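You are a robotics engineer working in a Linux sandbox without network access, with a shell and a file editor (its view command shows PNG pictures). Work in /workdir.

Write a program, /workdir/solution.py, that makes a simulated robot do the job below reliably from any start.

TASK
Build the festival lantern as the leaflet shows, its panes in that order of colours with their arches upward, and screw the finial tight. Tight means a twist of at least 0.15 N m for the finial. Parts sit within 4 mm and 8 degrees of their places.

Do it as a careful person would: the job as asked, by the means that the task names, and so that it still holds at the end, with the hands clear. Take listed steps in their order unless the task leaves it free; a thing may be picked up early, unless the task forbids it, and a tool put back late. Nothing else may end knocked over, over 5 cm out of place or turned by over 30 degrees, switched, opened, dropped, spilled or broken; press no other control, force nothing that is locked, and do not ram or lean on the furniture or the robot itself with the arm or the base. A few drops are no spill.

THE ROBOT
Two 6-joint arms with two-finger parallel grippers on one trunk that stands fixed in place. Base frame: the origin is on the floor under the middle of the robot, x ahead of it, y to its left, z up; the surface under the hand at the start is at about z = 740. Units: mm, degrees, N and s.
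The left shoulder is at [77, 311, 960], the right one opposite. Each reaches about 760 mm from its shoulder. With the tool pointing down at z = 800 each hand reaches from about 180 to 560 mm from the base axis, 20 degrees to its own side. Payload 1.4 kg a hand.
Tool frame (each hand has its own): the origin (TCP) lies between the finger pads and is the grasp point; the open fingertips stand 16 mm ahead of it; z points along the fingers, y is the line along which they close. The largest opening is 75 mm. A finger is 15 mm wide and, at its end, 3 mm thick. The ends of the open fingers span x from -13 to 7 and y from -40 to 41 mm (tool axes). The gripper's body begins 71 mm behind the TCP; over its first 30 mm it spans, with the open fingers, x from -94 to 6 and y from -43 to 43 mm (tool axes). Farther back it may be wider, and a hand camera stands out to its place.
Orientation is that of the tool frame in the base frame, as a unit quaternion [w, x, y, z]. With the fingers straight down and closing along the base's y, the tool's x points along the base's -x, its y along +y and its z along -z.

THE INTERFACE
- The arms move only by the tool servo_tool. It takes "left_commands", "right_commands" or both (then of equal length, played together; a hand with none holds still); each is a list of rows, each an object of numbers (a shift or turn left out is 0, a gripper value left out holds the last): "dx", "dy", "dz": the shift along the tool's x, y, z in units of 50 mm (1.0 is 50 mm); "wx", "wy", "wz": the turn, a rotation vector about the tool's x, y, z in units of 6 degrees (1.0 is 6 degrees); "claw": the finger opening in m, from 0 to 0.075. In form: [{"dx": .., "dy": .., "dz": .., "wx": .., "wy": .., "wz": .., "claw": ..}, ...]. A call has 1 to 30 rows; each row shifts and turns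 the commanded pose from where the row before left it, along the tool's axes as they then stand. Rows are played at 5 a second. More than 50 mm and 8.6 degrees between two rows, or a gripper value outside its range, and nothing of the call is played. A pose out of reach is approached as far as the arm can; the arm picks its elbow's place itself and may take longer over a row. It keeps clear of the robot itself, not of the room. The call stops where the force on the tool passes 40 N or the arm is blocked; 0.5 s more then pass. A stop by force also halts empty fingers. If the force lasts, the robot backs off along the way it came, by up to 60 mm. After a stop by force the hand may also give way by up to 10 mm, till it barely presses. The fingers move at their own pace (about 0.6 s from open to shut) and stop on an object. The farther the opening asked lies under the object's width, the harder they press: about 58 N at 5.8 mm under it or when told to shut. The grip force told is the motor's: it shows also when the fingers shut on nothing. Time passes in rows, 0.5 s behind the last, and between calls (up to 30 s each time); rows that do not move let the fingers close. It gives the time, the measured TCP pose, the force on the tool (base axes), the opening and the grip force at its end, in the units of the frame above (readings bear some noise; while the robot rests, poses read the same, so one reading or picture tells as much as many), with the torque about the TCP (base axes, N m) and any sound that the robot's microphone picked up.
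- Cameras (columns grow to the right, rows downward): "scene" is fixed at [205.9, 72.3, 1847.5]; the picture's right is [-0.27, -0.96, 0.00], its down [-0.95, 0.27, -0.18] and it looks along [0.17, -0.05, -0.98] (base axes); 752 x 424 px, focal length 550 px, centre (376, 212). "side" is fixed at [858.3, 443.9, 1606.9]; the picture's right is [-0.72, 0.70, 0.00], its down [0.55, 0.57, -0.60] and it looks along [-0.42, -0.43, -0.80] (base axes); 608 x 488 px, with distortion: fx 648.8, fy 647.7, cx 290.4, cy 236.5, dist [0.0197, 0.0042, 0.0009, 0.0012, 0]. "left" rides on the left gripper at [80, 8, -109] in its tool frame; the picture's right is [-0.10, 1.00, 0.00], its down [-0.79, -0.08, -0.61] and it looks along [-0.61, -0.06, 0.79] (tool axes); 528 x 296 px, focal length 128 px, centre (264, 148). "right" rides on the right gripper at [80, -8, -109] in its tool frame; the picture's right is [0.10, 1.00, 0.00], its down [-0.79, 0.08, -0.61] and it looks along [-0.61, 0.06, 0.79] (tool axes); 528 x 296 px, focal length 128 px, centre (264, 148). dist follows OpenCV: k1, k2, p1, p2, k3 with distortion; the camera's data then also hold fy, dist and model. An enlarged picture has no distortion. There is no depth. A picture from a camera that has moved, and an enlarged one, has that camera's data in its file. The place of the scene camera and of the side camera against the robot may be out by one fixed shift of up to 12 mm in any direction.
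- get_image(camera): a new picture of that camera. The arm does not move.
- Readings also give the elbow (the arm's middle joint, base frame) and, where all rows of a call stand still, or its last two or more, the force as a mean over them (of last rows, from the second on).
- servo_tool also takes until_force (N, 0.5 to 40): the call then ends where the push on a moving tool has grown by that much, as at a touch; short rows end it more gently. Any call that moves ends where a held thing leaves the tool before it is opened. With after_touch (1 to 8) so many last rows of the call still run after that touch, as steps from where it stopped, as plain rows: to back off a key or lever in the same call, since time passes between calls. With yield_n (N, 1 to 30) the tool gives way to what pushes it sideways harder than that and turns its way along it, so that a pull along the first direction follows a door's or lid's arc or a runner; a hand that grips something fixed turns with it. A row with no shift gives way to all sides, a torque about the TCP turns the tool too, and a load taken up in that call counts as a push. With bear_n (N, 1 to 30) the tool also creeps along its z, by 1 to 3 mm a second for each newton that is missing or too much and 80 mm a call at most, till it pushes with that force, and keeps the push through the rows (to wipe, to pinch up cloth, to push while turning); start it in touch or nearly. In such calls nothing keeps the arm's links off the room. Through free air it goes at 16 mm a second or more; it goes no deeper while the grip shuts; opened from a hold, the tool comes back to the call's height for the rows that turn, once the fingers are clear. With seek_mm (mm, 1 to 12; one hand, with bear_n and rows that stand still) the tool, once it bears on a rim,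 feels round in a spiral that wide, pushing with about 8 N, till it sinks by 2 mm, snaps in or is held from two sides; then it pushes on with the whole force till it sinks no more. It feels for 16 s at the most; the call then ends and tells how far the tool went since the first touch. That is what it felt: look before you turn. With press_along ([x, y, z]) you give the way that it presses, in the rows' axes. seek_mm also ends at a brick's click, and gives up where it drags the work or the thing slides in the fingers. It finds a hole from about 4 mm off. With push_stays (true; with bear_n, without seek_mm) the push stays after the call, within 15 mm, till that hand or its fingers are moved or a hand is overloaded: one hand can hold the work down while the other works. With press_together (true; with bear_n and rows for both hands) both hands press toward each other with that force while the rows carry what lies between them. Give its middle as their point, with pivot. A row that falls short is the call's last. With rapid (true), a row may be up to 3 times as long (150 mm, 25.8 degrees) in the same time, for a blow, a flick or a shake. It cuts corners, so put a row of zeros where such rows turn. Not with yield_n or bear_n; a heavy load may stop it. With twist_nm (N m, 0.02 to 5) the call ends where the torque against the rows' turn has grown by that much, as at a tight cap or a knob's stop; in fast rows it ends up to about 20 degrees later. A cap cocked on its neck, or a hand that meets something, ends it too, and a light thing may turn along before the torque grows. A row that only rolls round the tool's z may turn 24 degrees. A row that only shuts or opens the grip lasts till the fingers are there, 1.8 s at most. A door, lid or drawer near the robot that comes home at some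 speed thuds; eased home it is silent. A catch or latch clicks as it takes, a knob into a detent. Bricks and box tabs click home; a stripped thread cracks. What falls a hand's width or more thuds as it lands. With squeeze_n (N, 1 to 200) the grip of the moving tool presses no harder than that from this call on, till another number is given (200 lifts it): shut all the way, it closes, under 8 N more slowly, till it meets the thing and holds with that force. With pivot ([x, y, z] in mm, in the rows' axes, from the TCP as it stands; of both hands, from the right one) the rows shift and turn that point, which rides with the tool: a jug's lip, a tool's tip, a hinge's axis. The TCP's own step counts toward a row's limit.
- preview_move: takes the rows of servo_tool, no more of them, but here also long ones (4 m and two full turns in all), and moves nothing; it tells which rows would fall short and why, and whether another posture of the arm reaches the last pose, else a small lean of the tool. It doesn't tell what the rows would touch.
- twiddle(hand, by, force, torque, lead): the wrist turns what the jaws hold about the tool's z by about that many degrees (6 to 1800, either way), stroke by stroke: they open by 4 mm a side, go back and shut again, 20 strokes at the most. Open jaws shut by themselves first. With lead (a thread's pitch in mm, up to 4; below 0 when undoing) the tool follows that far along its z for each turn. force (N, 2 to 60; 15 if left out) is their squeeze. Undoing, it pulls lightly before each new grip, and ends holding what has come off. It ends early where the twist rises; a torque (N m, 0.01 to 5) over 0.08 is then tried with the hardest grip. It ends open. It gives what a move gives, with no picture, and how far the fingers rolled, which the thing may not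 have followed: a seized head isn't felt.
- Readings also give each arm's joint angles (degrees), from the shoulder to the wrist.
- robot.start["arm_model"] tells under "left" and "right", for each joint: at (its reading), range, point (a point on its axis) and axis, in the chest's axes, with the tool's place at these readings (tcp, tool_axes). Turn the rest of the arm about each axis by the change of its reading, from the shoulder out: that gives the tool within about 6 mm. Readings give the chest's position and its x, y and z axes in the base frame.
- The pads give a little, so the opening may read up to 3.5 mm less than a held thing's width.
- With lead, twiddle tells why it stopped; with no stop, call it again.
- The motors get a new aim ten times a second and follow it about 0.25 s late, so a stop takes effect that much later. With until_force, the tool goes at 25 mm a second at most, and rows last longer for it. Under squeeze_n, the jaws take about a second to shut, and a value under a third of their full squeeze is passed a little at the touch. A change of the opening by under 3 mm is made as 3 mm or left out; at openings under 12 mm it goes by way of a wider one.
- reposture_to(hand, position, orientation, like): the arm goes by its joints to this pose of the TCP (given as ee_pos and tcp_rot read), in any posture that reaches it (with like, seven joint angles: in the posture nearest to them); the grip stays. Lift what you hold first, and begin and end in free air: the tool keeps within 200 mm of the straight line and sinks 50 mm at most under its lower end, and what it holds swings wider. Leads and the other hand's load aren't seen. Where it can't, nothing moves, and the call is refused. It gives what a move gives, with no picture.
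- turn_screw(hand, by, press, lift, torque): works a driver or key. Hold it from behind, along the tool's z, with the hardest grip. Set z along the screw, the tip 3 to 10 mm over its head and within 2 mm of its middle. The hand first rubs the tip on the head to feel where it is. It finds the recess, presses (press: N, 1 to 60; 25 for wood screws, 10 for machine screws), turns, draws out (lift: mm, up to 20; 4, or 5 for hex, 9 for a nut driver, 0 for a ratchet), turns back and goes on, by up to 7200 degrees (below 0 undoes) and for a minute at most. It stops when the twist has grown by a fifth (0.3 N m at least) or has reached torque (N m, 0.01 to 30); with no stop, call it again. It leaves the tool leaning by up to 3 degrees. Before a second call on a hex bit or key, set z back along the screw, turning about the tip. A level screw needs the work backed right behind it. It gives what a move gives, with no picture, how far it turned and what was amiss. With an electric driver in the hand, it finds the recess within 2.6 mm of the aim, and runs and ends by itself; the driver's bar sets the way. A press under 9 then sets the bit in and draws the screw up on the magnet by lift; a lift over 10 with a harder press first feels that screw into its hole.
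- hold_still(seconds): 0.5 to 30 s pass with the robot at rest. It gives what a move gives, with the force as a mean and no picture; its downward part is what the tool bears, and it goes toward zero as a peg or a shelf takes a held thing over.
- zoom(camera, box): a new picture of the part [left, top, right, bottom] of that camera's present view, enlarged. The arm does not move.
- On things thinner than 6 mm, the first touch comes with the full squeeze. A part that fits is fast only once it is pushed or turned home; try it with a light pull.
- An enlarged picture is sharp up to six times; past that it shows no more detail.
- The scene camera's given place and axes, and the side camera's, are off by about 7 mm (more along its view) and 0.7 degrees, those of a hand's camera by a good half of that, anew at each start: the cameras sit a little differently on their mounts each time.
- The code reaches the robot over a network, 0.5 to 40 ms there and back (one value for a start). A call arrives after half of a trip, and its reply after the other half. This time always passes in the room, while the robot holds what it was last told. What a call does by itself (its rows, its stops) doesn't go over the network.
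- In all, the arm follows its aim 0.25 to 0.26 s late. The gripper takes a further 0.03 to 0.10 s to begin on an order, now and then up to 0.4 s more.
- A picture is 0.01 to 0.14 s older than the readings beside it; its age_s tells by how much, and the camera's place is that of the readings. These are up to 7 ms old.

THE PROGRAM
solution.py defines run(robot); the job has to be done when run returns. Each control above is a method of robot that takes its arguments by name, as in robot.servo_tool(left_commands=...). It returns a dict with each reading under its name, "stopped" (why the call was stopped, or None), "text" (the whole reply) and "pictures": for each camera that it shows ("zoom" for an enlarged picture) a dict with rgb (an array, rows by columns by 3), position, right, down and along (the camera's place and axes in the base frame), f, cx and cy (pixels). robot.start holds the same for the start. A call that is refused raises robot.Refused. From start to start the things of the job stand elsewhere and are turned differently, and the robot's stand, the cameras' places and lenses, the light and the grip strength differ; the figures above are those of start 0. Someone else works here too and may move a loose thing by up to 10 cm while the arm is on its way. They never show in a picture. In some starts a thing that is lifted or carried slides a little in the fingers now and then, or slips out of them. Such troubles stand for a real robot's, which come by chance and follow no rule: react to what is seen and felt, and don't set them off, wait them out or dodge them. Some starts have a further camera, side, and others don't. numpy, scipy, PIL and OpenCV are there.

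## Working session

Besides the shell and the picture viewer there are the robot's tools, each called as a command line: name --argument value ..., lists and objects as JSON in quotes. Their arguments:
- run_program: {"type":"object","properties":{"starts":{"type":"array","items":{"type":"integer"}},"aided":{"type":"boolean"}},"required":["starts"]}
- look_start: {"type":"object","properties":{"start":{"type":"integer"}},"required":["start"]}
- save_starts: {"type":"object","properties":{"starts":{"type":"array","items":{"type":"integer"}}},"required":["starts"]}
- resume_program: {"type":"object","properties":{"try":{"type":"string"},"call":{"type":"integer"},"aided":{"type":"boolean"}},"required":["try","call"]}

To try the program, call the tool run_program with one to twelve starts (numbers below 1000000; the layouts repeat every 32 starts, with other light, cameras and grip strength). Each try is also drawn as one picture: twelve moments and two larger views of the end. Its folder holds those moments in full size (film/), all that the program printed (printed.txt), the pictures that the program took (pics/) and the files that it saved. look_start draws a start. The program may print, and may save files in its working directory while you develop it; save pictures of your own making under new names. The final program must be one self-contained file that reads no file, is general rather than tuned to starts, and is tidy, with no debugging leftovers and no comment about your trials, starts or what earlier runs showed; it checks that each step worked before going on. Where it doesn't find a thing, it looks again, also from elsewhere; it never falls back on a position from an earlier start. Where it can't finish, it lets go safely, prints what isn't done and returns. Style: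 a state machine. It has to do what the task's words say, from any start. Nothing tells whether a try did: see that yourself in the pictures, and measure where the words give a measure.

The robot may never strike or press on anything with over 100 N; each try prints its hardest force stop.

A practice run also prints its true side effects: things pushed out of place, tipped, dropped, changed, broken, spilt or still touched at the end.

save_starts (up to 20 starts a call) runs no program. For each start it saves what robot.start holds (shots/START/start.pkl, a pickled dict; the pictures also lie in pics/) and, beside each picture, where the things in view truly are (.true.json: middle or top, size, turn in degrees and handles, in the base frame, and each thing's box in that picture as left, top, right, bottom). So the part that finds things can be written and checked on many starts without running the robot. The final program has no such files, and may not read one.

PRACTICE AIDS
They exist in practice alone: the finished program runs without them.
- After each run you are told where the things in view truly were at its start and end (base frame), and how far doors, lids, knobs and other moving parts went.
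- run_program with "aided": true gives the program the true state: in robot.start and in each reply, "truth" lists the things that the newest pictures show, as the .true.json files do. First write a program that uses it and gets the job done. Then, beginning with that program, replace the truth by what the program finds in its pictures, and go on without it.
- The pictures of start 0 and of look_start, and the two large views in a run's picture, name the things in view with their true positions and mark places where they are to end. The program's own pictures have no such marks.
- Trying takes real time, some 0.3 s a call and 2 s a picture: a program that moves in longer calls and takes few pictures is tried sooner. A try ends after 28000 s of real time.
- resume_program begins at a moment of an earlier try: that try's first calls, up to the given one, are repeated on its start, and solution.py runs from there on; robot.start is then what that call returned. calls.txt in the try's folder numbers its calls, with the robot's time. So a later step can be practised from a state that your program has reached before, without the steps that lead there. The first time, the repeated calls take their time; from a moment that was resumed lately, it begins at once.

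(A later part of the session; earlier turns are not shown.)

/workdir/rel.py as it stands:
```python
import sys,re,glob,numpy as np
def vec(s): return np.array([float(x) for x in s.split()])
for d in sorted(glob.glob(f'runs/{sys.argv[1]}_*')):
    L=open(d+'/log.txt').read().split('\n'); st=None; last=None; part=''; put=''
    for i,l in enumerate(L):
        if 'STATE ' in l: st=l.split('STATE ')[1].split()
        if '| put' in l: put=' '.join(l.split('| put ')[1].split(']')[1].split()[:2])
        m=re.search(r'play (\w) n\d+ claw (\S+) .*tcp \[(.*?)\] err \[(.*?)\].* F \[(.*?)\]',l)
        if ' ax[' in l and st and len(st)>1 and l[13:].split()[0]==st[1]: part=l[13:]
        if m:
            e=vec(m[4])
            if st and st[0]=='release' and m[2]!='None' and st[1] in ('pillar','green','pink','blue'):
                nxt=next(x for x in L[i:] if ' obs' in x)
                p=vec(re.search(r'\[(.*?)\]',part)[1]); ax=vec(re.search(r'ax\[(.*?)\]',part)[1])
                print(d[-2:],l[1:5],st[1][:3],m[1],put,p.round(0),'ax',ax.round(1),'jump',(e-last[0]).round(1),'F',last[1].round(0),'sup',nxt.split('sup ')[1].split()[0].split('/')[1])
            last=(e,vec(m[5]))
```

```bash
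cd /workdir && cat src/a_head.py src/b_geom.py src/d_vision.py; cut -c1-170 src/b2_colours.py
```

```text
"""Builds the festival lantern: holder, candle, pillars, panes, roof ring, dome, bead, finial.

Every part has a small solid model. The models are matched to the edges in the pictures, which
tells where the hands, the board and the parts truly are. A planner picks hand, grip and way for
each part, and a state machine fetches, fits and checks the parts in the leaflet's order.

Lengths are in mm and angles in degrees, unless a name says otherwise. Poses are 4 x 4 matrices.
The world frame is the board's: its origin is on the mat under the middle of the lantern.
"""
import dataclasses
import enum
import functools
import itertools
import math

import cv2
import numpy as np
from scipy.spatial import ConvexHull
from scipy.spatial.transform import Rotation


# ---------------------------------------------------------------------------- poses

UP = np.array([0.0, 0.0, 1.0])


def unit(v):
    v = np.asarray(v, float)
    return v / (np.linalg.norm(v, axis=-1, keepdims=True) + 1e-12)


def norm(v):
    return float(np.linalg.norm(v))


def turn(vector):
    """Rotation matrix of a rotation vector in degrees."""
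    return cv2.Rodrigues(np.radians(np.asarray(vector, float)))[0]


def turn_vector(matrix):
    return np.degrees(Rotation.from_matrix(matrix).as_rotvec())


def squared(matrix):
    """The rotation matrix nearest to a rounded one."""
    u, _, v = np.linalg.svd(np.asarray(matrix, float))
    return u @ v


def pose(place=(0, 0, 0), rotation=None):
    result = np.eye(4)
    result[:3, 3] = place
    if rotation is not None:
        result[:3, :3] = rotation
    return result


def spun(degrees, place=(0, 0, 0)):
    return pose(place, turn([0, 0, degrees]))


def inverse(T):
    return pose(-T[:3, :3].T @ T[:3, 3], T[:3, :3].T)


def carry(T, points):
    return np.asarray(points, float) @ T[:3, :3].T + T[:3, 3]


def shifted(T, by):
    return pose(T[:3, 3] + by, T[:3, :3])


def from_step(step):
    return pose(step[:3], turn(step[3:]))


def to_step(T):
    return np.r_[T[:3, 3], turn_vector(T[:3, :3])]


def scatter(T, deviations):
    """The covariance of a body's pose whose steps have these deviations in a frame T of that body."""
    lever = np.kron(np.eye(2), T[:3, :3])
    lever[:3, 3:] = np.radians(np.cross(T[:3, 3], T[:3, :3].T).T)
    return lever @ np.diag(np.square(deviations)) @ lever.T


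def between(A, B, share):
    swing = turn_vector(A[:3, :3].T @ B[:3, :3])
    return pose(A[:3, 3] + share * (B[:3, 3] - A[:3, 3]), A[:3, :3] @ turn(share * swing))


def apart(A, B):
    """Distance and angle between two poses."""
    step = to_step(inverse(A) @ B)
    return norm(step[:3]), norm(step[3:])


def angle_between(a, b):
    return math.degrees(math.atan2(norm(np.cross(a, b)), float(np.dot(a, b))))


def swing_onto(a, b):
    """The shortest rotation that takes direction a to direction b."""
    axis = np.cross(a, b)
    if norm(axis) < 1e-9:
        axis = np.cross(a, [0.3, 0.5, 0.8])
    return turn(unit(axis) * angle_between(a, b))


def heading(v):
    return math.degrees(math.atan2(v[1], v[0]))


def polar(radius, degrees, z=0.0):
    return np.array([radius * math.cos(math.radians(degrees)), radius * math.sin(math.radians(degrees)), z])


def wrap(degrees, period=360.0):
    return (degrees + period / 2) % period - period / 2


# ---------------------------------------------------------------------------- matching models to pictures

class View:
    """A picture, and the body that stands for its camera (x right, y down, z along the view)."""

    def __init__(self, picture, camera, balance):
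        self.rgb, self.camera, self.balance = picture['rgb'], camera, balance
        self.f, self.centre = float(picture['f']), np.array([picture['cx'], picture['cy']], float) - 0.5
        self.size = np.array(self.rgb.shape[1::-1])
        self.smooth = cv2.GaussianBlur(self.rgb.astype(np.float32), (0, 0), 0.6)

    def project(self, points):
        local = carry(inverse(self.camera.world), points)
        return self.centre + self.f * local[..., :2] / np.maximum(local[..., 2:], 1e-3)

    def rays(self, pixels):
        flat = (np.asarray(pixels, float) - self.centre) / self.f
        return unit(np.concatenate([flat, np.ones_like(flat[..., :1])], -1)) @ self.camera.world[:3, :3].T

    def on_level(self, pixels, z):
        """The points at height z that show at these pixels."""
        eye, rays = self.camera.world[:3, 3], self.rays(pixels)
        return eye + rays * ((z - eye[2]) / np.minimum(rays[..., 2:], -1e-6))

    def inside(self, pixels, border=0.0):
        return ((pixels >= border) & (pixels <= self.size - 1 - border)).all(-1)

    def sample(self, pixels):
        pixels = pixels.astype(np.float32)
        return cv2.remap(self.smooth, pixels[..., 0], pixels[..., 1], cv2.INTER_LINEAR, borderMode=cv2.BORDER_REPLICATE)

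    def colour(self, pixels):
        return colour_of(self.sample(pixels)) - self.balance

    def cast(self, bodies, pixels):
        """Distance, material and body number of what the models show at these pixels."""
        eye, rays = self.camera.world[:3, 3], self.rays(pixels)
        depth, material, owner = np.full(len(rays), np.inf), np.zeros(len(rays), int), np.full(len(rays), -1)
        for number, body in enumerate(bodies):
            T = body.world
            local_eye, local_rays = (eye - T[:3, 3]) @ T[:3, :3], rays @ T[:3, :3]
            for solid in body.solids:
                to_middle = solid.middle - local_eye
                beyond = to_middle @ to_middle - solid.reach ** 2
                i = np.flatnonzero(local_rays @ to_middle > (math.sqrt(beyond) if beyond > 0 else -np.inf))
                if len(i):
                    t, face = solid.hit(local_eye, local_rays[i])
                    nearer = t < depth[i]
                    i = i[nearer]
                    depth[i], material[i], owner[i] = t[nearer], face[nearer], number
        return depth, material, owner

    def outline(self, body, spacing):
        """Points along all edges of a body, about spacing pixels apart, and their directions, in its own frame."""
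        eye = carry(inverse(body.world), self.camera.world[:3, 3])
        lines = np.concatenate([solid.lines(eye) for solid in body.solids])
        a, along = lines[:, 0] - eye, unit(lines[:, 1] - lines[:, 0])
        start = (a * along).sum(1)
        far = np.linalg.norm(a - start[:, None] * along, axis=1) + 1e-6
        first = np.arctan2(start, far)
        sweep = np.arctan2(start + np.linalg.norm(lines[:, 1] - lines[:, 0], axis=1), far) - first
        i, share = spread(np.round(sweep * self.f / spacing).astype(int))
        points = [lines[i, 0] + along[i] * (far[i] * np.tan(first[i] + share * sweep[i]) - start[i])[:, None]]
        directions = [along[i]]
        circles = np.concatenate([solid.circles for solid in body.solids])
        size = circles[:, 3] * self.f / np.linalg.norm(circles[:, :3] - eye, axis=1)
        i, share = spread(np.minimum(np.round(2 * math.pi * size / spacing), 200).astype(int))
        cosine, sine = np.cos(2 * math.pi * share), np.sin(2 * math.pi * share)
        points.append(circles[i, :3] + circles[i, 3:] * np.c_[cosine, sine, 0 * sine])
        directions.append(np.c_[-sine, cosine, 0 * sine])
        return np.concatenate(points), np.concatenate(directions)


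class Edges:
    """The places where a body's model shows a change of material in a view, and where the picture shows it."""

    REACH = 8

    def __init__(self, view, body, scene, search, spacing):
        self.view, self.body = view, body
        local, directions = view.outline(body, spacing)
        T, eye = body.world, view.camera.world[:3, 3]
        points = carry(T, local)
        pixels = view.project(points)
        i = np.flatnonzero(view.inside(pixels, 3))
        along = unit(view.project(points[i] + 0.01 * directions[i] @ T[:3, :3].T) - pixels[i])
        normal = along[:, ::-1] * [1, -1]
        depth, sides, _ = view.cast(scene, np.r_[pixels[i] - 0.004 * normal, pixels[i] + 0.004 * normal])
        depth, sides = depth.reshape(2, -1), sides.reshape(2, -1)
        keep = (np.abs(depth.min(0) - np.linalg.norm(points[i] - eye, axis=1)) < 1.2) & DISTINCT[sides[0], sides[1]]
        i, normal, sides = i[keep], normal[keep], sides[:, keep]
        step = max(0.75, search / self.REACH)
        clear = view.cast(scene, np.r_[pixels[i] - 2.6 * step * normal, pixels[i] + 2.6 * step * normal])[1]
        keep = ~DISTINCT[clear.reshape(2, -1), sides].any(0)
        self.index, self.normal, self.sides = i[keep], normal[keep], sides[:, keep]
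        self.local, self.found, self.weight = local[self.index], pixels[self.index], np.zeros(len(self.index))
        self.swelling = body.blur * ((self.found - view.project(carry(T, body.solids[0].middle))) * self.normal).sum(1)
        if len(self.index):
            self.search(step, search)

    def search(self, step, search):
        """Finds the step from the one material to the other across each edge, then its steepest place."""
        half = 3
        offsets = np.arange(-self.REACH - half, self.REACH + half + 1) * step
        colour = self.view.colour(self.found[:, None] + offsets[:, None] * self.normal[:, None])
        votes = vote(colour, self.sides[1][:, None], self.sides[0][:, None])
        count = len(offsets) - 2 * half
        score = sum(votes[:, half + k:half + k + count] - votes[:, half - k:half - k + count] for k in (1, 2, 3)) / 6
        offsets = offsets[half:-half]
        best = (score - 0.25 * (offsets / search) ** 2).argmax(1)
        self.weight = np.clip((score[np.arange(len(best)), best] - 0.25) / 0.4, 0, 1)
        fine = offsets[best, None] + np.linspace(-3, 3, 13) * step
        rgb = self.view.sample(self.found[:, None] + fine[..., None] * self.normal[:, None])
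        change = unit(rgb[:, -3:].mean(1) - rgb[:, :3].mean(1))
        slope = np.maximum(np.einsum('nkc,nc->nk', np.diff(rgb, axis=1), change), 0) ** 2 + 1e-9
        offset = (slope * (fine[:, 1:] + fine[:, :-1]) / 2).sum(1) / slope.sum(1)
        self.found = self.found + offset[:, None] * self.normal

    def misses(self):
        """How far, in pixels, the picture's edges lie from the model's."""
        return ((self.found - self.view.project(carry(self.body.world, self.local))) * self.normal).sum(1)

    def jacobian(self, free):
        """How the model's edges move for steps of the free bodies, each in its own frame."""
        C, points = self.view.camera.world, carry(self.body.world, self.local)
        seen = carry(inverse(C), points)
        pull = np.c_[self.normal, -(self.normal * seen[:, :2]).sum(1) / seen[:, 2]] * self.view.f / seen[:, 2:]
        pull = pull @ C[:3, :3].T
        columns = []
        for body in free:
            sign, T = self.body.rides_on(body) - self.view.camera.rides_on(body), body.world
            lever = np.cross(points - T[:3, 3], pull) * math.pi / 180
            columns.append(sign * np.c_[pull @ T[:3, :3], lever @ T[:3, :3]])
        return np.concatenate(columns, 1)


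class Match:
    """Moves some bodies till the models' edges lie on the pictures' edges.

    free maps each body that may move to how far it may be off: six deviations in its own frame, or a covariance.
    """

    EDGE_NOISE = 1.0

    def __init__(self, views, scene, free, searches, use=None, spacing=5.0):
        self.free = list(free)
        self.start = [body.T.copy() for body in self.free]
        self.prior = np.zeros((6 * len(free), 6 * len(free)))
        for k, doubt in enumerate(free.values()):
            doubt = np.asarray(doubt, float)
            self.prior[6 * k:6 * k + 6, 6 * k:6 * k + 6] = np.linalg.inv(np.diag(doubt ** 2) if doubt.ndim == 1 else doubt)
        self.covariance = np.linalg.inv(self.prior)
        for search in searches:
            self.edges = [Edges(view, body, scene, search, spacing) for view in views for body in use or scene
                          if body.solids and any(body.rides_on(f) != view.camera.rides_on(f) for f in free)]
            self.edges = [edges for edges in self.edges if len(edges.index)]
            for tolerance in (0.5, 0.3, 0.2, 0.2):
                self.improve(max(0.7, tolerance * search), max(1.0, search / 4))

    def improve(self, tolerance, coarseness):
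        drift = np.concatenate([to_step(inverse(start) @ body.T) for start, body in zip(self.start, self.free)])
        normal, pull = self.prior.copy(), -self.prior @ drift
        for edges in self.edges:
            misses, jacobian = edges.misses(), edges.jacobian(self.free)
            weight = edges.weight / (1 + (misses / tolerance) ** 2) ** 2 / (self.EDGE_NOISE * coarseness) ** 2
            terms = np.c_[jacobian, misses]
            sums, size = terms.T @ (terms * weight[:, None]), (weight * edges.swelling) @ terms
            sums -= np.outer(size, size) / (1 + weight @ edges.swelling ** 2)   # a wrong size tells nothing
            normal += sums[:-1, :-1]
            pull += sums[:-1, -1]
        self.covariance = np.linalg.inv(normal)
        for body, step in zip(self.free, (self.covariance @ pull).reshape(-1, 6)):
            body.T = body.T @ from_step(step)

    def doubt(self, body):
        k = 6 * self.free.index(body)
        return self.covariance[k:k + 6, k:k + 6]

    def support(self, body=None, within=1.5):
        """How many edge points (of a body, or of all) the pictures bear out, and what share of them that is."""
        chosen = [edges for edges in self.edges if body is None or edges.body is body]
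        good = sum(float((edges.weight * (np.abs(edges.misses()) < within)).sum()) for edges in chosen)
        return good, good / max(1, sum(len(edges.index) for edges in chosen))

    def shows(self, body):
        count, share = self.support(body)
        return count > 8 and share > 0.42

# ---------------------------------------------------------------------------- colours

# Each material has two typical looks, relative to the blue mat in the same picture:
# (share, mean, deviations, correlations) of the logarithms of red / green, blue / green and green.
COLOURS = {
    'other': [(0.50, (0.160, -0.200, -0.60), (0.150, 0.150, 0.60), (-0.60, 0.00, 0.00)),
              (0.50, (0.150, -0.200, 0.45), (0.070, 0.090, 0.35), (-0.60, 0.00, 0.00))],
    'mat': [(0.11, (0.004, -0.011, -0.61), (0.022, 0.024, 0.18), (-0.21, -0.11, 0.12)),
            (0.89, (-0.000, 0.001, -0.02), (0.018, 0.019, 0.13), (-0.24, -0.08, 0.07))],
    'table': [(0.04, (0.253, -0.346, -0.51), (0.032, 0.054, 0.23), (-0.77, 0.01, 0.02)),
              (0.96, (0.250, -0.341, 0.22), (0.021, 0.025, 0.17), (-0.46, -0.56, 0.36))],
    'board': [(0.60, (0.290, -0.400, -1.00), (0.040, 0.060, 0.30), (-0.30, 0.00, 0.00)),
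              (0.40, (0.280, -0.380, -0.30), (0.040, 0.060, 0.30), (-0.30, 0.00, 0.00))],
    'wood': [(0.54, (0.520, -0.418, -0.48), (0.054, 0.063, 0.21), (-0.78, 0.46, -0.21)),
             (0.46, (0.442, -0.326, -0.26), (0.077, 0.063, 0.21), (-0.90, -0.62, 0.54))],
    'wood side': [(0.74, (0.554, -0.344, -1.16), (0.055, 0.082, 0.23), (-0.63, -0.07, -0.24)),
                  (0.26, (0.395, -0.165, -1.01), (0.103, 0.072, 0.30), (-0.76, -0.48, 0.13))],
    'bore': [(0.60, (0.540, -0.320, -2.10), (0.160, 0.150, 0.40), (-0.50, 0.30, -0.40)),
             (0.40, (0.550, -0.450, -1.40), (0.140, 0.250, 0.35), (-0.50, 0.00, 0.00))],
    'brass': [(0.84, (0.355, -0.907, 0.16), (0.046, 0.088, 0.25), (-0.82, -0.76, 0.62)),
              (0.16, (0.059, -0.282, 0.85), (0.041, 0.191, 0.11), (-0.59, -0.08, 0.09))],
    'brass side': [(0.18, (0.841, -1.171, -1.51), (0.163, 0.263, 0.36), (0.54, -0.76, -0.84)),
                   (0.82, (0.696, -1.190, -0.86), (0.115, 0.201, 0.29), (-0.76, -0.64, 0.44))],
    'gilt': [(0.24, (0.408, -0.813, -0.51), (0.175, 0.174, 0.21), (-0.60, -0.21, 0.05)),
             (0.76, (0.359, -0.862, -0.10), (0.069, 0.181, 0.32), (-0.80, -0.65, 0.44))],
    'frame': [(0.06, (0.183, -0.413, -0.21), (0.449, 0.273, 0.44), (0.53, -0.41, 0.04)),
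              (0.94, (0.316, -0.687, 0.00), (0.035, 0.097, 0.18), (-0.55, -0.41, 0.17))],
    'flame': [(0.52, (0.479, -0.949, -0.17), (0.018, 0.048, 0.21), (-0.23, -0.18, 0.02)),
              (0.48, (0.416, -0.835, 0.23), (0.045, 0.146, 0.26), (-0.67, -0.11, -0.52))],
    'stand': [(0.56, (0.293, -0.363, -0.95), (0.036, 0.054, 0.21), (-0.61, -0.16, 0.09)),
              (0.44, (0.279, -0.347, -0.61), (0.054, 0.078, 0.34), (-0.89, -0.29, 0.24))],
    'finger': [(0.92, (0.159, -0.178, -0.79), (0.032, 0.044, 0.19), (-0.55, -0.09, -0.11)),
               (0.08, (0.141, -0.183, 0.13), (0.084, 0.115, 0.34), (-0.97, 0.02, -0.07))],
    'wax': [(0.29, (0.210, -0.342, -0.11), (0.020, 0.027, 0.24), (-0.38, -0.19, 0.17)),
            (0.71, (0.183, -0.310, 0.55), (0.019, 0.026, 0.23), (-0.48, -0.57, 0.65))],
    'bead': [(0.30, (0.146, -0.193, 0.21), (0.027, 0.044, 0.26), (-0.73, -0.04, -0.10)),
             (0.70, (0.126, -0.181, 0.70), (0.022, 0.021, 0.13), (-0.40, -0.36, 0.14))],
    'red': [(0.69, (1.286, -0.098, -0.77), (0.143, 0.052, 0.19), (0.68, -0.72, -0.46)),
            (0.31, (0.901, -0.145, -0.56), (0.246, 0.054, 0.45), (0.11, -0.83, 0.11))],
    'pink': [(0.43, (0.608, 0.074, -0.39), (0.117, 0.071, 0.19), (0.76, -0.42, -0.31)),
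             (0.57, (0.669, -0.000, -0.34), (0.108, 0.088, 0.21), (0.73, -0.73, -0.50))],
    'blue': [(0.29, (-0.161, 0.447, -0.79), (0.139, 0.112, 0.18), (-0.87, 0.22, -0.24)),
             (0.71, (0.028, 0.194, -0.44), (0.085, 0.128, 0.26), (-0.80, 0.39, -0.61))],
    'green': [(0.33, (-0.545, -0.625, -0.46), (0.298, 0.103, 0.13), (0.36, 0.14, 0.30)),
              (0.67, (-0.166, -0.448, -0.28), (0.148, 0.114, 0.21), (0.03, 0.59, 0.17))],
}
USUAL_MAT = np.array([-0.05, 0.085, 4.65])
MATERIAL = {name: number for number, name in enumerate(COLOURS)}
LOOK_SHARE, LOOK_MEAN, LOOK_DEVIATION, LOOK_CORRELATION = (
    np.array([[look[k] for look in looks] for looks in COLOURS.values()]) for k in range(4))
LOOK_SPREAD = LOOK_DEVIATION[..., None] * np.linalg.cholesky(
    np.insert(LOOK_CORRELATION, 0, 1.0, -1)[..., [[0, 1, 2], [1, 0, 3], [2, 3, 0]]])
LOOK_WHITEN = np.linalg.inv(LOOK_SPREAD)
LOOK_PEAK = np.log(LOOK_SHARE * np.linalg.det(LOOK_WHITEN)) + 2.0


def colour_of(rgb):
    """Two colour ratios and the brightness, all as logarithms."""
    logs = np.log(np.asarray(rgb, np.float32) + 6.0)
    return np.stack([logs[..., 0] - logs[..., 1], logs[..., 2] - logs[..., 1], logs[..., 1]], -1)


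def mat_colour(rgb):
    """The colour of the blue mat in a picture, which serves as its white balance; None if too little shows."""
    colour = colour_of(cv2.blur(rgb, (5, 5))[::3, ::3]).reshape(-1, 3)
    blue = colour[:, 1] - colour[:, 0]
    colour = colour[(blue > -0.02) & (blue < 0.42) & (colour[:, 1] > 0.0) & (np.abs(colour[:, 2] - 4.55) < 0.55)]
    if len(colour) < 300:
        return None
    return np.median(colour[colour[:, 2] >= np.median(colour[:, 2])], 0)


def likelihood(colour, material):
    """How well colours (relative to the mat's) suit materials, as a logarithm; 0 is no better than chance."""
    off = np.einsum('...ij,...j->...i', LOOK_WHITEN[material], colour[..., None, :] - LOOK_MEAN[material])
    return np.maximum((LOOK_PEAK[material] - 3.5 * np.log1p((off ** 2).sum(-1) / 4.0)).max(-1), 0.0)


def vote(colour, material, other):
    """From 1, where a colour speaks for a material, to -1, where it speaks for the other."""
    return np.tanh((likelihood(colour, material) - likelihood(colour, other)) / 2)


def distinct_pairs():
    """Which two materials differ enough for the edge between them to show."""
    numbers = np.arange(len(COLOURS))
    typical = LOOK_MEAN[:, :, None] + 1.5 * np.r_[np.eye(3), -np.eye(3)] @ LOOK_SPREAD.swapaxes(-1, -2)
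    votes = vote(typical[:, None], numbers[:, None, None, None], numbers[:, None, None])
    clarity = (votes.mean(-1) * LOOK_SHARE[:, None]).sum(-1)
    return clarity + clarity.T > 1.5


DISTINCT = distinct_pairs()
LIKE_THE_ROOM = [MATERIAL['table'], MATERIAL['bead']]   # the table ends anywhere, and the leaflet is white
DISTINCT[LIKE_THE_ROOM, MATERIAL['other']] = DISTINCT[MATERIAL['other'], LIKE_THE_ROOM] = False
```

```bash
cd /workdir && cat devlog.py | head -120; cat seg.py | head -40; grep -l "left the tool" runs/*/log.txt runs/*/calls.txt 2>/dev/null | head -30
```

```text
# ---- development logging
import time as _time, pickle as _pickle, traceback as _tb, os as _os
import builtins as _bi; _print = _bi.print
np.set_printoptions(precision=2, suppress=True, linewidth=220)
_LOG = open('log.txt', 'w'); _N = [0, 0.0, 0]; _TRUTH = [None]; _JOB = [None]; _OBS = []
def log(*a):
    print(f'[{_N[0]:4d} {_N[1]:6.1f}]', *a, file=_LOG, flush=True)
class _Robot:
    def __init__(s, r): s.r = r; s.start = r.start; s.Refused = r.Refused
    def __getattr__(s, n):
        def f(**k):
            r = getattr(s.r, n)(**k); _N[0] += 1; _N[1] = r.get('time_s', _N[1])
            if r.get('truth'): _TRUTH[0] = r['truth']
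            if r.get('stopped'): log('   STOPPED', r['stopped'])
            t = r.get('text', '')
            for l in t.split('\n'):
                if any(w in l.lower() for w in ('sound', 'click', 'thud', 'crack', 'heard', 'micro')): log('   TEXT', l[:200])
            if n == 'servo_tool' and set(k) - {'left_commands', 'right_commands', 'squeeze_n'} or n in ('twiddle',): log('   REPLY', [l[:200] for l in t.split('\n') if not l.startswith(('left_', 'right_', 'chest', 'time_s'))])
            return r
        return f
def _overlay(view, scene, match):
    im = view.rgb[:, :, ::-1].copy()
    for e in match.edges:
        if e.view is view:
            for p, w, m in zip(view.project(carry(e.body.world, e.local)), e.weight, e.misses()):
                q = np.round(p).astype(int)
                if 0 <= q[0] < im.shape[1] and 0 <= q[1] < im.shape[0]: im[q[1], q[0]] = (0, 255, 0) if w > .3 and abs(m) < 1.5 else (0, 0, 255)
    return im
def _pdesc(p):
    T = p.world; s = f'{p.name} {T[:3, 3]} ax{np.degrees(T[:2, 2])}'
    if p.parent: s += f' inhand {to_step(p.T @ _JOB[0].take.grip.T)}' if False else ''
    t = _TRUTH[0]
    if t and _JOB[0].O is not None:
        t = t['things'] if isinstance(t, dict) else t
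        c = carry(T, (p.skin.min(0) + p.skin.max(0)) / 2); k = 'pane' if p.name in PANE_COLOURS else p.name
        t = [x for x in t if k in x['name'].split()[-1]]
        if t:
            x = min(t, key=lambda x: norm(x['centre'] - _JOB[0].O - c)); s += f' | est-true {c - (x["centre"] - _JOB[0].O)} tilt {x["tilt"]}'
    return s
_observe = Job.observe
def _obs(self, arm, focus, radius, parts=None, *a, **k):
    T0 = arm.tool.T.copy(); P0 = {p: p.T.copy() for p in parts or {}}; t = _time.process_time()
    views, m = _observe(self, arm, focus, radius, parts, *a, **k); _N[2] += 1
    log(f' obs{_N[2]} {arm.side[0]} tcp {arm.tool.T[:3, 3]} d {to_step(inverse(T0) @ arm.tool.T)} sup {m.support()[0]:.0f}/{m.support()[1]:.2f} {_time.process_time() - t:.1f}s')
    for p in P0: log(f'      {_pdesc(p)} moved {to_step(inverse(P0[p]) @ p.T)} sup {m.support(p)[0]:.0f}/{m.support(p)[1]:.2f}')
    cv2.imwrite(f'o{_N[2]:03d}.jpg', np.hstack([_overlay(v, None, m) for v in views]), [1, 90, cv2.IMWRITE_JPEG_SAMPLING_FACTOR, cv2.IMWRITE_JPEG_SAMPLING_FACTOR_444])
    _OBS.append(dict(n=_N[2], call=_N[0], side=arm.side, tool=arm.tool.T, read=arm.read, gap=arm.gap, mount=arm.eye.body.T, bal=views[0].balance, free=[self.room.parts.index(p) for p in P0 if p in self.room.parts],
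                     parts=[(p.name, p.world, p.steady, p.parent is not None) for p in self.room.parts], cams=[(v.f, v.centre) for v in views], truth=_TRUTH[0]))
    return views, m
Job.observe = _obs
_play = Arm.play
def _pl(self, readings, claw=None, **o):
    r = _play(self, readings, claw, **o); e = self.foot[:3, :3] @ (self.read[:3, 3] - readings[-1][:3, 3])
    log(f'   play {self.side[0]} n{len(readings)} claw {claw} {o or ""} tcp {self.tool.T[:3, 3]} err {e} {apart(self.read, readings[-1])[1]:.2f} F {self.force} M {self.torque} gap {self.gap}')
    return r
Arm.play = _pl
def _sdesc(s):
    if s is None: return 'None'
    T = s.tool; q = s.arm.joints_for(T); return f'{s.arm.side[0]} at {s.seat[:3, 3].round()} tilt{angle_between(T[:3, 2], -UP):.0f} w{s.grip.width} c{s.cost:.1f} q{q.round()}'
_wr = Job.watch_roof
def _wroof(self):
    r = _wr(self); t = _TRUTH[0]; a = self.arm; s = ''
    if t:
        t = t['things'] if isinstance(t, dict) else t; d = {x['name'].split()[-1]: x for x in t}
        s = ' '.join(f"{k[0]} {(np.array(d[k]['centre']) - self.O)[:2]} y{d[k]['yaw']:.0f}" for k in ('dome', 'ring') if k in d)
    fz, mz = a.force[2], a.twist_about(self.part.world[:3, 3])
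    log(f'ROOF a{self.angle:.0f} h{self.part.T[2, 3]:.1f} sway {self.sway()[:2].round(1)} tw {self.twist():.1f} push {a.push:.0f} Fz {fz:.1f} Mz {mz:.2f} raw {a.torque[2]:.2f} trim {self.trim[:2].round(1)} hand{to_step(inverse(spun(self.angle, self.part.world[:3, 3]) @ self.hold) @ a.tool.T).round(0)}', s)
    return r
Job.watch_roof = _wroof
_fp = find_part
def find_part(views, part, others, *a, **k):
    t = _time.process_time(); r = _fp(views, part, others, *a, **k); log('   FIND', r, _pdesc(part), f'{_time.process_time() - t:.0f}s', 'near' if k else '')
    return r
import io as _io, zlib as _zlib, base64 as _b64
View.__getstate__ = lambda s: {k: v for k, v in s.__dict__.items() if k not in ('rgb', 'smooth')}
Part.__getstate__ = lambda s: {k: v for k, v in s.__dict__.items() if k not in ('skin', 'solids')}
def _pset(s, d): Part.__init__(s, d['name']); s.__dict__.update(d)
Part.__setstate__ = _pset
class _P(_pickle.Pickler):
    def persistent_id(s, o):
        if isinstance(o, _Robot): return 'ROBOT'
        if isinstance(o, type) and globals().get(o.__name__) is o: return o.__name__
def _save(job, f, name):
    b = _io.BytesIO(); _P(b).dump((job, name, _N[:])); open(f, 'wb').write(_zlib.compress(b.getvalue()))
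def _load(data, robot):
    u = type('U', (_pickle.Unpickler,), dict(persistent_load=lambda s, p: robot if p == 'ROBOT' else globals()[p]))(_io.BytesIO(_zlib.decompress(data)))
    return u.load()
def _wrap(name):
    f = getattr(Job, name)
    def g(self, *a):
        log('STATE', name, self.step.name if self.step else '', *a)
        if name in ('choose', 'thread', 'reach', 'tighten', 'recover', 'fit', 'fetch', 'inspect') and self.steps: _save(self, f'ck{_N[0]:04d}_{name}.pkl', name)
        try: r = f(self, *a)
        except Setback as e: log('SETBACK', name, e); raise
        if name == 'survey': log(self.arms[0].board[:3, 3], [(p.name, p.T[:3, 3].round().tolist()) for p in self.room.parts[6:]])
        if name == 'plan' and r is State.FETCH: log('   take', _sdesc(self.take), '| put', _sdesc(self.put))
        return r
    setattr(Job, name, g)
for _n in [s.name.lower() for s in State] + ['recover']:
    if hasattr(Job, _n): _wrap(_n)
def run(robot):
    if '_CK' in globals() and robot.start.get('time_s', 0) > 1:
        job, name, n = _load(_b64.b64decode(_CK), _Robot(robot)); _JOB[0] = job; _N[:] = n; first = State[name.upper()]
        job.room.__dict__.setdefault('mishaps', []); job.__dict__.setdefault('dragged', False)
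        job.room.fixtures[0].solids = fixtures()[0].solids; job.steps[-1].spot.T = leaflet(job.room, np.zeros(3))[-1].spot.T
        for a in job.arms:
            a.eye.body.solids = CAMERA_SOLIDS; a.__dict__.setdefault('push', 0.0); a.__dict__.setdefault('rub', 2.0)
            st = a.stopped; a.note(robot.start) if a.side + '_ee_pos' in robot.start else None
            if apart(a.aim, a.read)[0] > 12: a.aim = a.read; job.witness = None; log('DIVERGED', a.side)
    else:
        job = _JOB[0] = Job(_Robot(robot)); job.O = None; t = robot.start.get('truth'); first = State.SURVEY
        if t:
            t = t['things'] if isinstance(t, dict) else t
            p = np.array([x['centre'] for x in t if 'pillar' in x['name']]); job.O = np.array([p[:, 0].min() + 100, p[:, 1].max() - 200, 749])
    try: experiment(job) if 'experiment' in globals() else job.run(first)
    except Exception: log(_tb.format_exc()); print(_tb.format_exc()[-300:])
    log('END cpu', _time.process_time()); _pickle.dump(_OBS, open('obs.pkl', 'wb'))
def print(*a, **k):
# seg.py RUN_startK from to [regex to drop] : compact log segment
import sys,re
L=open(f'/workdir/runs/{sys.argv[1]}/log.txt').read().split('\n'); a,b=int(sys.argv[2]),int(sys.argv[3]); drop=sys.argv[4] if len(sys.argv)>4 else 'PRINT'
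for l in L:
    try: c=int(l[1:5])
    except Exception: continue
    if a<=c<=b and not re.search(drop+'|PRINT',l):
        s=l[13:]; s=re.sub(r'-?\d+\.\d*',lambda m:f'{float(m.group()):.1f}'.replace('-0.0','0').replace('.0','') if abs(float(m.group()))>=1 else f'{float(m.group()):.2f}'.replace('0.','.').replace('-.00','0').replace('.00','0'),s)
        s=re.sub(r'\s+',' ',s).replace('[ ','[').replace(' ]',']').replace('claw None ','').replace('est-true','E')
        s=re.sub(r' M \[.*?\]','',s); s=re.sub(r' [\d.]+s$','',s)
        if ' obs' in s: s=re.sub(r' d \[.*?\]','',s)
        print(c,s.strip()[:170])
runs/015_start0/log.txt
runs/015_start2/log.txt
runs/027_start1/log.txt
runs/028_start1/log.txt
runs/030_start1/log.txt
runs/031_start1/log.txt
runs/033_start1/log.txt
runs/034_start34/log.txt
runs/034_start35/log.txt
```

```bash
cd /workdir && python3 rel.py 034 2>&1 | cut -c1-150 | head -70; cat t_plan.py | head -60
```

```text
32  230 pil r tilt40 w14.4 [ 58. -33.  16.] ax [0.9 0.4] jump [ 2.8 -2.3  3.1] F [-2. -0. -0.] sup 0.28
32  343 pil r tilt40 w14.4 [ 86. -56.  16.] ax [-1.4  0.1] jump [1.1 0.  1. ] F [-1. -1. -0.] sup 0.24
32  475 pil r tilt40 w14.4 [ 73. -49.  16.] ax [-0.3  0.3] jump [-0.2  0.6  1. ] F [ 1.  0. -2.] sup 0.26
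32  589 pil r tilt60 w14.4 [ 78. -66.  16.] ax [-0.3 -0.6] jump [-0.5 -0.2 -0.5] F [ 1.  2. -0.] sup 0.16
32  652 pil r tilt11 w14.4 [-104. -121.    6.] ax [-28.5  49.7] jump [-0.7  0.5 -0.7] F [-1.  0.  2.] sup 0.30
32  719 pil r tilt65 w14.4 [ 63. -46.  16.] ax [-0.6  0.2] jump [-1.   0.2 -0.1] F [ 0.  0. -0.] sup 0.26
32  820 pil l tilt50 w14.4 [ 70. -13.  16.] ax [ 6.7 -4.5] jump [-0.7  1.1 -0.3] F [ 2. -1.  0.] sup 0.18
34  183 pil r tilt30 w14.4 [ 58. -33.  16.] ax [ 0.4 -0.1] jump [0.1 0.5 0.5] F [-0.  1.  5.] sup 0.86
34  249 pil r tilt30 w14.4 [  1. -66.  16.] ax [-0.2 -0.1] jump [0.3 0.1 0.4] F [-1. -0.  5.] sup 0.87
34  326 pil r tilt40 w14.4 [58. 33. 16.] ax [0.4 0.4] jump [ 0.1 -0.3 -0.8] F [-2. -0.  6.] sup 0.85
34  374 pil l tilt40 w14.4 [-57. -33.  16.] ax [-0.2  0.4] jump [-0.2  0.  -0.5] F [-1.  2.  2.] sup 0.83
35  202 pil l tilt50 w14.4 [ 57. -32.  16.] ax [1.2 0.1] jump [ 0.8 -0.5  1. ] F [ 1.  0. -1.] sup 0.87
35  267 pil l tilt40 w14.4 [58. 34. 16.] ax [0.5 0.1] jump [ 0.3 -0.4 -1.4] F [-1.  0.  4.] sup 0.85
35  320 pil l tilt40 w14.4 [  3. -66.  16.] ax [ 0.3 -0.2] jump [ 0.2  0.1 -0.3] F [-2.  2.  1.] sup 0.87
35  377 pil l tilt40 w14.4 [ 0. 66. 16.] ax [ 0.3 -0.1] jump [ 0.2  0.  -0.2] F [-1.  0.  3.] sup 0.85
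35  437 pil l tilt40 w14.4 [-56. -34.  16.] ax [ 0.6 -0. ] jump [-0.1 -0.1 -0.8] F [-2.  1.  5.] sup 0.87
35  494 pil l tilt40 w14.4 [-57.  32.  16.] ax [0.3 0.3] jump [ 0.  -0.1 -1.5] F [-2.  1.  4.] sup 0.86
35  565 gre l tilt35 w47 [-24. 352.  -0.] ax [-0.7 -0. ] jump [-2.  -0.3 -2. ] F [1. 1. 3.] sup 0.91
35  623 gre l tilt45 w47 [58.  2. 26.] ax [ 0.3 -0. ] jump [ 0.8 -0.6  0.1] F [-1.  1.  0.] sup 0.83
35  684 pin l tilt45 w47 [ 30. -49.  27.] ax [ 0.1 -0.2] jump [ 1.  -1.1  0.2] F [0. 0. 1.] sup 0.78
35  751 blu l tilt35 w4 [29. 50. 16.] ax [-0.4  0.2] jump [-0.4  0.3 -0.9] F [ 1. -0.  3.] sup 0.77
35  814 blu l tilt30 w4 [-27. -50.  16.] ax [-0.4  0.4] jump [ 0.1 -0.3 -1.3] F [ 1. -1.  3.] sup 0.74
35  852 pin l tilt35 w47 [-100.  352.    0.] ax [ 0.6 -0. ] jump [-0.8 -0.4 -1.7] F [-0. -1.  3.] sup 0.87
35  920 pin l tilt20 w4 [-28.  49.  16.] ax [-0.4  0.3] jump [-0.2 -0.3  0. ] F [ 2. -1.  5.] sup 0.72
39  202 pil r tilt40 w14.4 [ 58. -32.  16.] ax [0.3 0.4] jump [0.7 0.1 0.4] F [-1.  1.  2.] sup 0.87
39  261 pil r tilt40 w14.4 [  1. -66.  16.] ax [-0.2  0.2] jump [ 0.4 -0.1  0.5] F [-2. -1.  7.] sup 0.89
39  316 pil r tilt50 w14.4 [58. 33. 16.] ax [0.6 0.2] jump [ 0.4  0.5 -1.3] F [-3. -1.  5.] sup 0.87
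39  375 pil l tilt40 w14.4 [-57. -33.  16.] ax [-0.  -0.1] jump [-0.2  1.  -1.6] F [-1.  1.  3.] sup 0.87
39  416 pil l tilt40 w14.4 [ 0. 66. 16.] ax [ 0.4 -0.2] jump [-0.3  0.  -1.5] F [-1.  0.  5.] sup 0.85
39  457 pil l tilt40 w14.4 [-57.  33.  16.] ax [ 0.4 -0.1] jump [-0.1  0.  -0.3] F [-1.  2.  5.] sup 0.85
39  514 pin r tilt45 w4 [ 29. -50.  16.] ax [0.5 0.4] jump [-0.1  0.1 -0.3] F [-2. -1.  6.] sup 0.82
39  662 gre l tilt55 w47 [-99. 273.  -0.] ax [-0.1 -0.2] jump [-0.6  0.1 -1.1] F [0. 0. 1.] sup 0.90
39  732 gre r tilt50 w4 [58. -1. 16.] ax [-0.6 -0.5] jump [ 0.9 -0.2 -0.2] F [1. 0. 3.] sup 0.72
39  801 blu l tilt40 w4 [-28. -46.  16.] ax [-0.4 -0.1] jump [ 0.  -0.2 -1.6] F [0. 1. 3.] sup 0.76
39  850 blu l tilt35 w4 [28. 51. 16.] ax [0.5 0.1] jump [ 0.5  0.1 -0.9] F [-1.  1.  3.] sup 0.72
39  897 gre l tilt35 w4 [-57.   1.  16.] ax [-0.3 -0. ] jump [ 0.1  0.3 -1.2] F [ 2. -1.  5.] sup 0.71
39  934 pin l tilt35 w47 [-99. 273.  -0.] ax [ 0.3 -0.2] jump [0.  0.1 0. ] F [ 1. -1. -0.] sup 0.88
39  984 pin r tilt45 w4 [-29.  49.  16.] ax [-0.6  0. ] jump [ 0.7  0.  -0.5] F [-0. -0.  3.] sup 0.76
43  184 pil r tilt50 w14.4 [ 58. -33.  16.] ax [0.3 0.2] jump [-0.1  0.2  0.2] F [-3. -2.  1.] sup 0.85
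43  258 pil l tilt40 w14.4 [  0. -66.  16.] ax [ 0.3 -0. ] jump [-0.9 -0.1 -2. ] F [0. 0. 2.] sup 0.88
43  299 pil l tilt40 w14.4 [58. 33. 16.] ax [ 0.2 -0.3] jump [-0.2 -0.3 -1. ] F [-1.  0.  5.] sup 0.84
43  344 pil l tilt30 w14.4 [-57. -33.  16.] ax [ 0.5 -0.2] jump [ 0.   0.1 -0.4] F [-1.  0.  4.] sup 0.89
43  388 pil l tilt40 w14.4 [ 0. 66. 16.] ax [0.2 0.2] jump [ 0.5  0.3 -0.2] F [-1.  0.  3.] sup 0.83
43  433 pil l tilt30 w14.4 [-57.  33.  16.] ax [ 0.5 -0.2] jump [0.2 0.4 0.5] F [-3.  2.  4.] sup 0.85
43  505 pin l tilt35 w47 [ 29. -50.  26.] ax [0.1 0. ] jump [ 2.2 -1.1  1.9] F [1. 0. 0.] sup 0.57
from dev import *
class Fake:
    def __init__(s,n): s.start=pickle.load(open(f'/workdir/shots/{n}/start.pkl','rb'))
def world(o,loose=(),leaf=None):
    r=Fake(0); arms=[Arm(r,s) for s in('left','right')]; B=pose([*o,749])
    for a in arms: a.board=B; a.locate()
    room=Room(B,spun(0,(200,0,-9)) if leaf is None else leaf); room.parts=[Part('pillar',T.copy()) for T in PILLAR_STANDS]+[Part(c,T.copy()) for c,T in zip(['pink','blue','blue','green','green','pink'],PANE_STANDS)]+[Part(n,T) for n,T in loose]
    return room,arms
def desc(s,pl):
    T=s.tool; q=s.arm.joints_for(T); q2=s.arm.joints_for(shifted(T,s.short*UP)); c=pl.room.clearance(s.arm,q2,[Bulk.of_hand(round(s.opening if not s.short else s.grip.width)),Bulk.of_hand(round(s.grip.width))],pl.obstacles)
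    return f'{s.arm.side[0]} t{angle_between(T[:3,2],-UP):.0f} c{s.cost:.1f} m{s.arm.margin(q2):.0f} clr{c[0]:.1f},{c[1]:.1f}'
FIRST=int(os.environ.get("FIRST",8)); LAST=int(os.environ.get("LAST",99))
def one(a):
    o,loose,leaf=a; room,arms=world(o,loose,leaf); out=[f'== {o}']; done=[]
    for k,step in enumerate(leaflet(room,carry(arms[0].foot,arms[0].linkage.root))):
        t=time.time(); name,goal=step.name,step.spot
        ps=sorted([p for p in room.parts if p.name==name and p not in done],key=lambda p:p.T[0,3]+.1*p.T[1,3])[:2]; p=ps[0]
        for leg in range(3 if LAST>=k>=FIRST else 0):
            opts=[]
            for p in ps:
                pl=Planner(room,arms,p); opts.append((*pl.next_move(pl.holds(Spot(p.T,12 if name in PANE_COLOURS+('pillar',) else 0)),goal),p,pl))
            cost,take,put,p,pl=min(opts,key=lambda x:x[0]); ps=[p]
            if not take: out.append(f'{name} {goal.world[:2,3]} NONE {p.T[:3,3]} {p.T[:3,2]}'); break
            arm=take.arm; rr=''
            try:
                arm.joints=arm.joints_for(shifted(take.tool,take.way[-1])); arm.load=p; p.parent=arm.tool; p.T=inverse(take.grip.T)
                rr=len(route(room,arm,arm.joints_for(shifted(put.tool,put.way[-1])),take.grip.width))
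            except Setback as e: rr='NO ROUTE'
            arm.load=None; p.parent=None; p.T=put.seat; arm.joints=arm.joints_for(shifted(put.tool,put.way[-1])); w=arms[arm is arms[0]]; j=lookout(room,w,arm); rr=f'{rr} look '+('NONE' if j is None else str(carry(w.pose_at(j),w.eye.body.T[:3,3])[:2].round()))
            out.append(f'{name} {put.seat[:2,3].round()} {cost:.1f} w{take.grip.width} g{carry(take.grip.T,PADS[:3,3]).round()} | {desc(take,pl)} | {desc(put,pl)} rows {rr} {time.time()-t:.0f}s'+('' if put.spot is goal else ' REST'))
            if put.spot is goal: break
        p.T=goal.world; done.append(p)
    return '\n'.join(out)
if __name__=='__main__':
    from multiprocessing import Pool
    S=pickle.load(open('s006.pkl','rb'))
    print('\n'.join(Pool(2).map(one,[(ORIGIN[n%32],S[n][2],S[n][3]) for n in map(int,sys.argv[1:])])))
```

```bash
cd /workdir && for r in 015_start0 015_start2 027_start1 028_start1 030_start1 031_start1 033_start1 034_start34 034_start35; do echo "== $r"; grep -n "left the tool" runs/$r/log.txt | cut -c1-110 | head -4; done; echo; python3 seg.py 034_start34 374 420 'obs|FIND' | head -50
```

```text
== 015_start0
109:[ 110  101.8]    STOPPED stopped in row 8 (right hand): the held thing left the tool; the commanded pose i
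== 015_start2
184:[ 173  151.8]    STOPPED stopped in row 6 (right hand): the held thing left the tool; the commanded pose i
== 027_start1
306:[ 755  626.9]    STOPPED stopped in row 4 (left hand): the held thing left the tool; the commanded pose is
308:[ 755  626.9] SETBACK fetch the left arm was stopped: stopped in row 4 (left hand): the held thing left th
309:[ 755  626.9] PRINT Setback: the left arm was stopped: stopped in row 4 (left hand): the held thing left t
== 028_start1
22:[ 930  764.8]    STOPPED stopped in row 13 (right hand): the held thing left the tool; the commanded pose i
25:[ 930  764.8] SETBACK carry the right arm was stopped: stopped in row 13 (right hand): the held thing left 
26:[ 930  764.8] PRINT Setback: the right arm was stopped: stopped in row 13 (right hand): the held thing left
== 030_start1
79:[ 978  801.8]    STOPPED stopped in row 6 (right hand): the held thing left the tool; the commanded pose is
81:[ 978  801.8] SETBACK carry the right arm was stopped: stopped in row 6 (right hand): the held thing left t
82:[ 978  801.8] PRINT Setback: the right arm was stopped: stopped in row 6 (right hand): the held thing left 
== 031_start1
23:[ 930  763.4]    STOPPED stopped in row 5 (right hand): the held thing left the tool; the commanded pose is
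25:[ 930  763.4] SETBACK carry the right arm was stopped: stopped in row 5 (right hand): the held thing left t
26:[ 930  763.4] PRINT Setback: the right arm was stopped: stopped in row 5 (right hand): the held thing left 
== 033_start1
26:[ 933  766.2]    STOPPED stopped in row 13 (right hand): the held thing left the tool; the commanded pose i
29:[ 933  766.2] SETBACK carry the right arm was stopped: stopped in row 13 (right hand): the held thing left 
30:[ 933  766.2] PRINT Setback: the right arm was stopped: stopped in row 13 (right hand): the held thing left
== 034_start34
264:[ 272  316.4]    STOPPED stopped in row 5 (right hand): the held thing left the tool; the commanded pose i
266:[ 272  316.4] SETBACK carry the right arm was stopped: stopped in row 5 (right hand): the held thing left 
267:[ 272  316.4] PRINT Setback: the right arm was stopped: stopped in row 5 (right hand): the held thing left
384:[ 396  514.9]    STOPPED stopped in row 5 (left hand): the held thing left the tool; the commanded pose is
== 034_start35
925:[ 945  834.9]    STOPPED stopped in row 13 (left hand): the held thing left the tool; the commanded pose i
927:[ 945  834.9] SETBACK carry the left arm was stopped: stopped in row 13 (left hand): the held thing left t
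928:[ 945  834.9] PRINT Setback: the left arm was stopped: stopped in row 13 (left hand): the held thing left 

374 play l n3 claw 30.4 tcp [-57.5 -31.8 95.4] err [-2.3 -.63 1.9] .40 F [-.20 -1.1 .80] gap 31
375 play l n5 tcp [-63 -24.5 127.1] err [-.70 -1.8 0] .31 F [-.20 -.40 -.60] gap 31
375 STATE check pillar
378 pillar [-56.9 -33.1 15.8] ax[-.01 .12] | E [.14 .01 -.17] tilt 0 moved [-.02 .18 -.18 -.11 -.07 0] sup 170/.83
381 pillar [-56.9 -33.1 16] ax[-.02 .05] | E [.09 -.07 -.03] tilt 0 moved [-.03 .05 -.04 -.06 -.02 0] sup 172/.84
381 STATE choose pillar
381 STATE plan pillar
381 take l at [50 200 0] tilt40 w14.4 c1 q[25 37 99 7 105 19] | put l at [0 66 16] tilt40 w14.4 c.70 q[36 37 94 9 87 -3]
381 STATE fetch pillar
382 play l n17 claw 30.4 tcp [35.6 199.2 151.9] err [-1.5 -2.6 1.7] .61 F [.60 .10 -.70] gap 31
384 pillar [50 199.9 0] ax[-.34 -.06] | E [-.30 -.11 0] tilt 0 moved [.01 -.05 0 .06 -.34 0] sup 83/.92
385 play l n8 tcp [34.3 200.5 108.7] err [-1.8 -1.5 2] .48 F [.20 .20 .60] gap 31
387 pillar [50 200 0] ax[-.53 .04] | E [-.49 .05 0] tilt 0 moved [-.01 .06 0 -.10 -.19 0] sup 113/.84
388 play l n6 tcp [46 201.4 77.9] err [-2 -.41 .70] .40 F [-1 .20 .80] gap 31
390 pillar [50 200 -.01] ax[-.45 .03] | E [-.44 .02 -.02] tilt 0 moved [-.03 -.02 -.01 .01 .08 0] sup 134/.90
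391 play l n6 claw 0 {'squeeze_n': 30} tcp [45.5 199.7 77.6] err [-1.9 -.90 0] .38 F [-.10 -.10 .50] gap 14.1
392 play l n5 tcp [46.1 200.2 91.8] err [-1.2 -.61 -1.3] .28 F [.70 -.30 -1] gap 14.1
393 play l n5 tcp [45.7 201 109] err [-1.6 .27 -1.2] .38 F [.50 -.90 .10] gap 14.1
395 pillar [51.1 200.8 30.9] ax[-1.4 .02] | E [-.19 -.20 -.14] tilt 0 moved [1.2 -.36 .33 -.12 -1 .03] sup 103/.95
395 STATE carry pillar
396 STOPPED stopped in row 5 (left hand): the held thing left the tool; the commanded pose is now the measured one
396 play l n10 tcp [20.8 126.6 117] err [20.8 56.4 -7.3] 18.2 F [-.30 .70 -.30] gap 0
396 SETBACK carry the left arm was stopped: stopped in row 5 (left hand): the held thing left the tool; the commanded pose is now the measured one
396 STATE recover pillar
396 STATE recover pillar
396 STATE search pillar
404 play l n33 tcp [-280 599.1 250.1] err [1.9 -.68 -.31] .11 F [-.20 -1 -.20] gap 0
405 play r n21 tcp [-283.1 -421.1 253.4] err [-4.5 2.2 .70] .08 F [.30 .30 -1] gap 74.9
412 STATE plan pillar
412 SETBACK plan no hand can bring the pillar to its place
412 STATE recover pillar
412 STATE recover pillar
412 STATE search pillar
```

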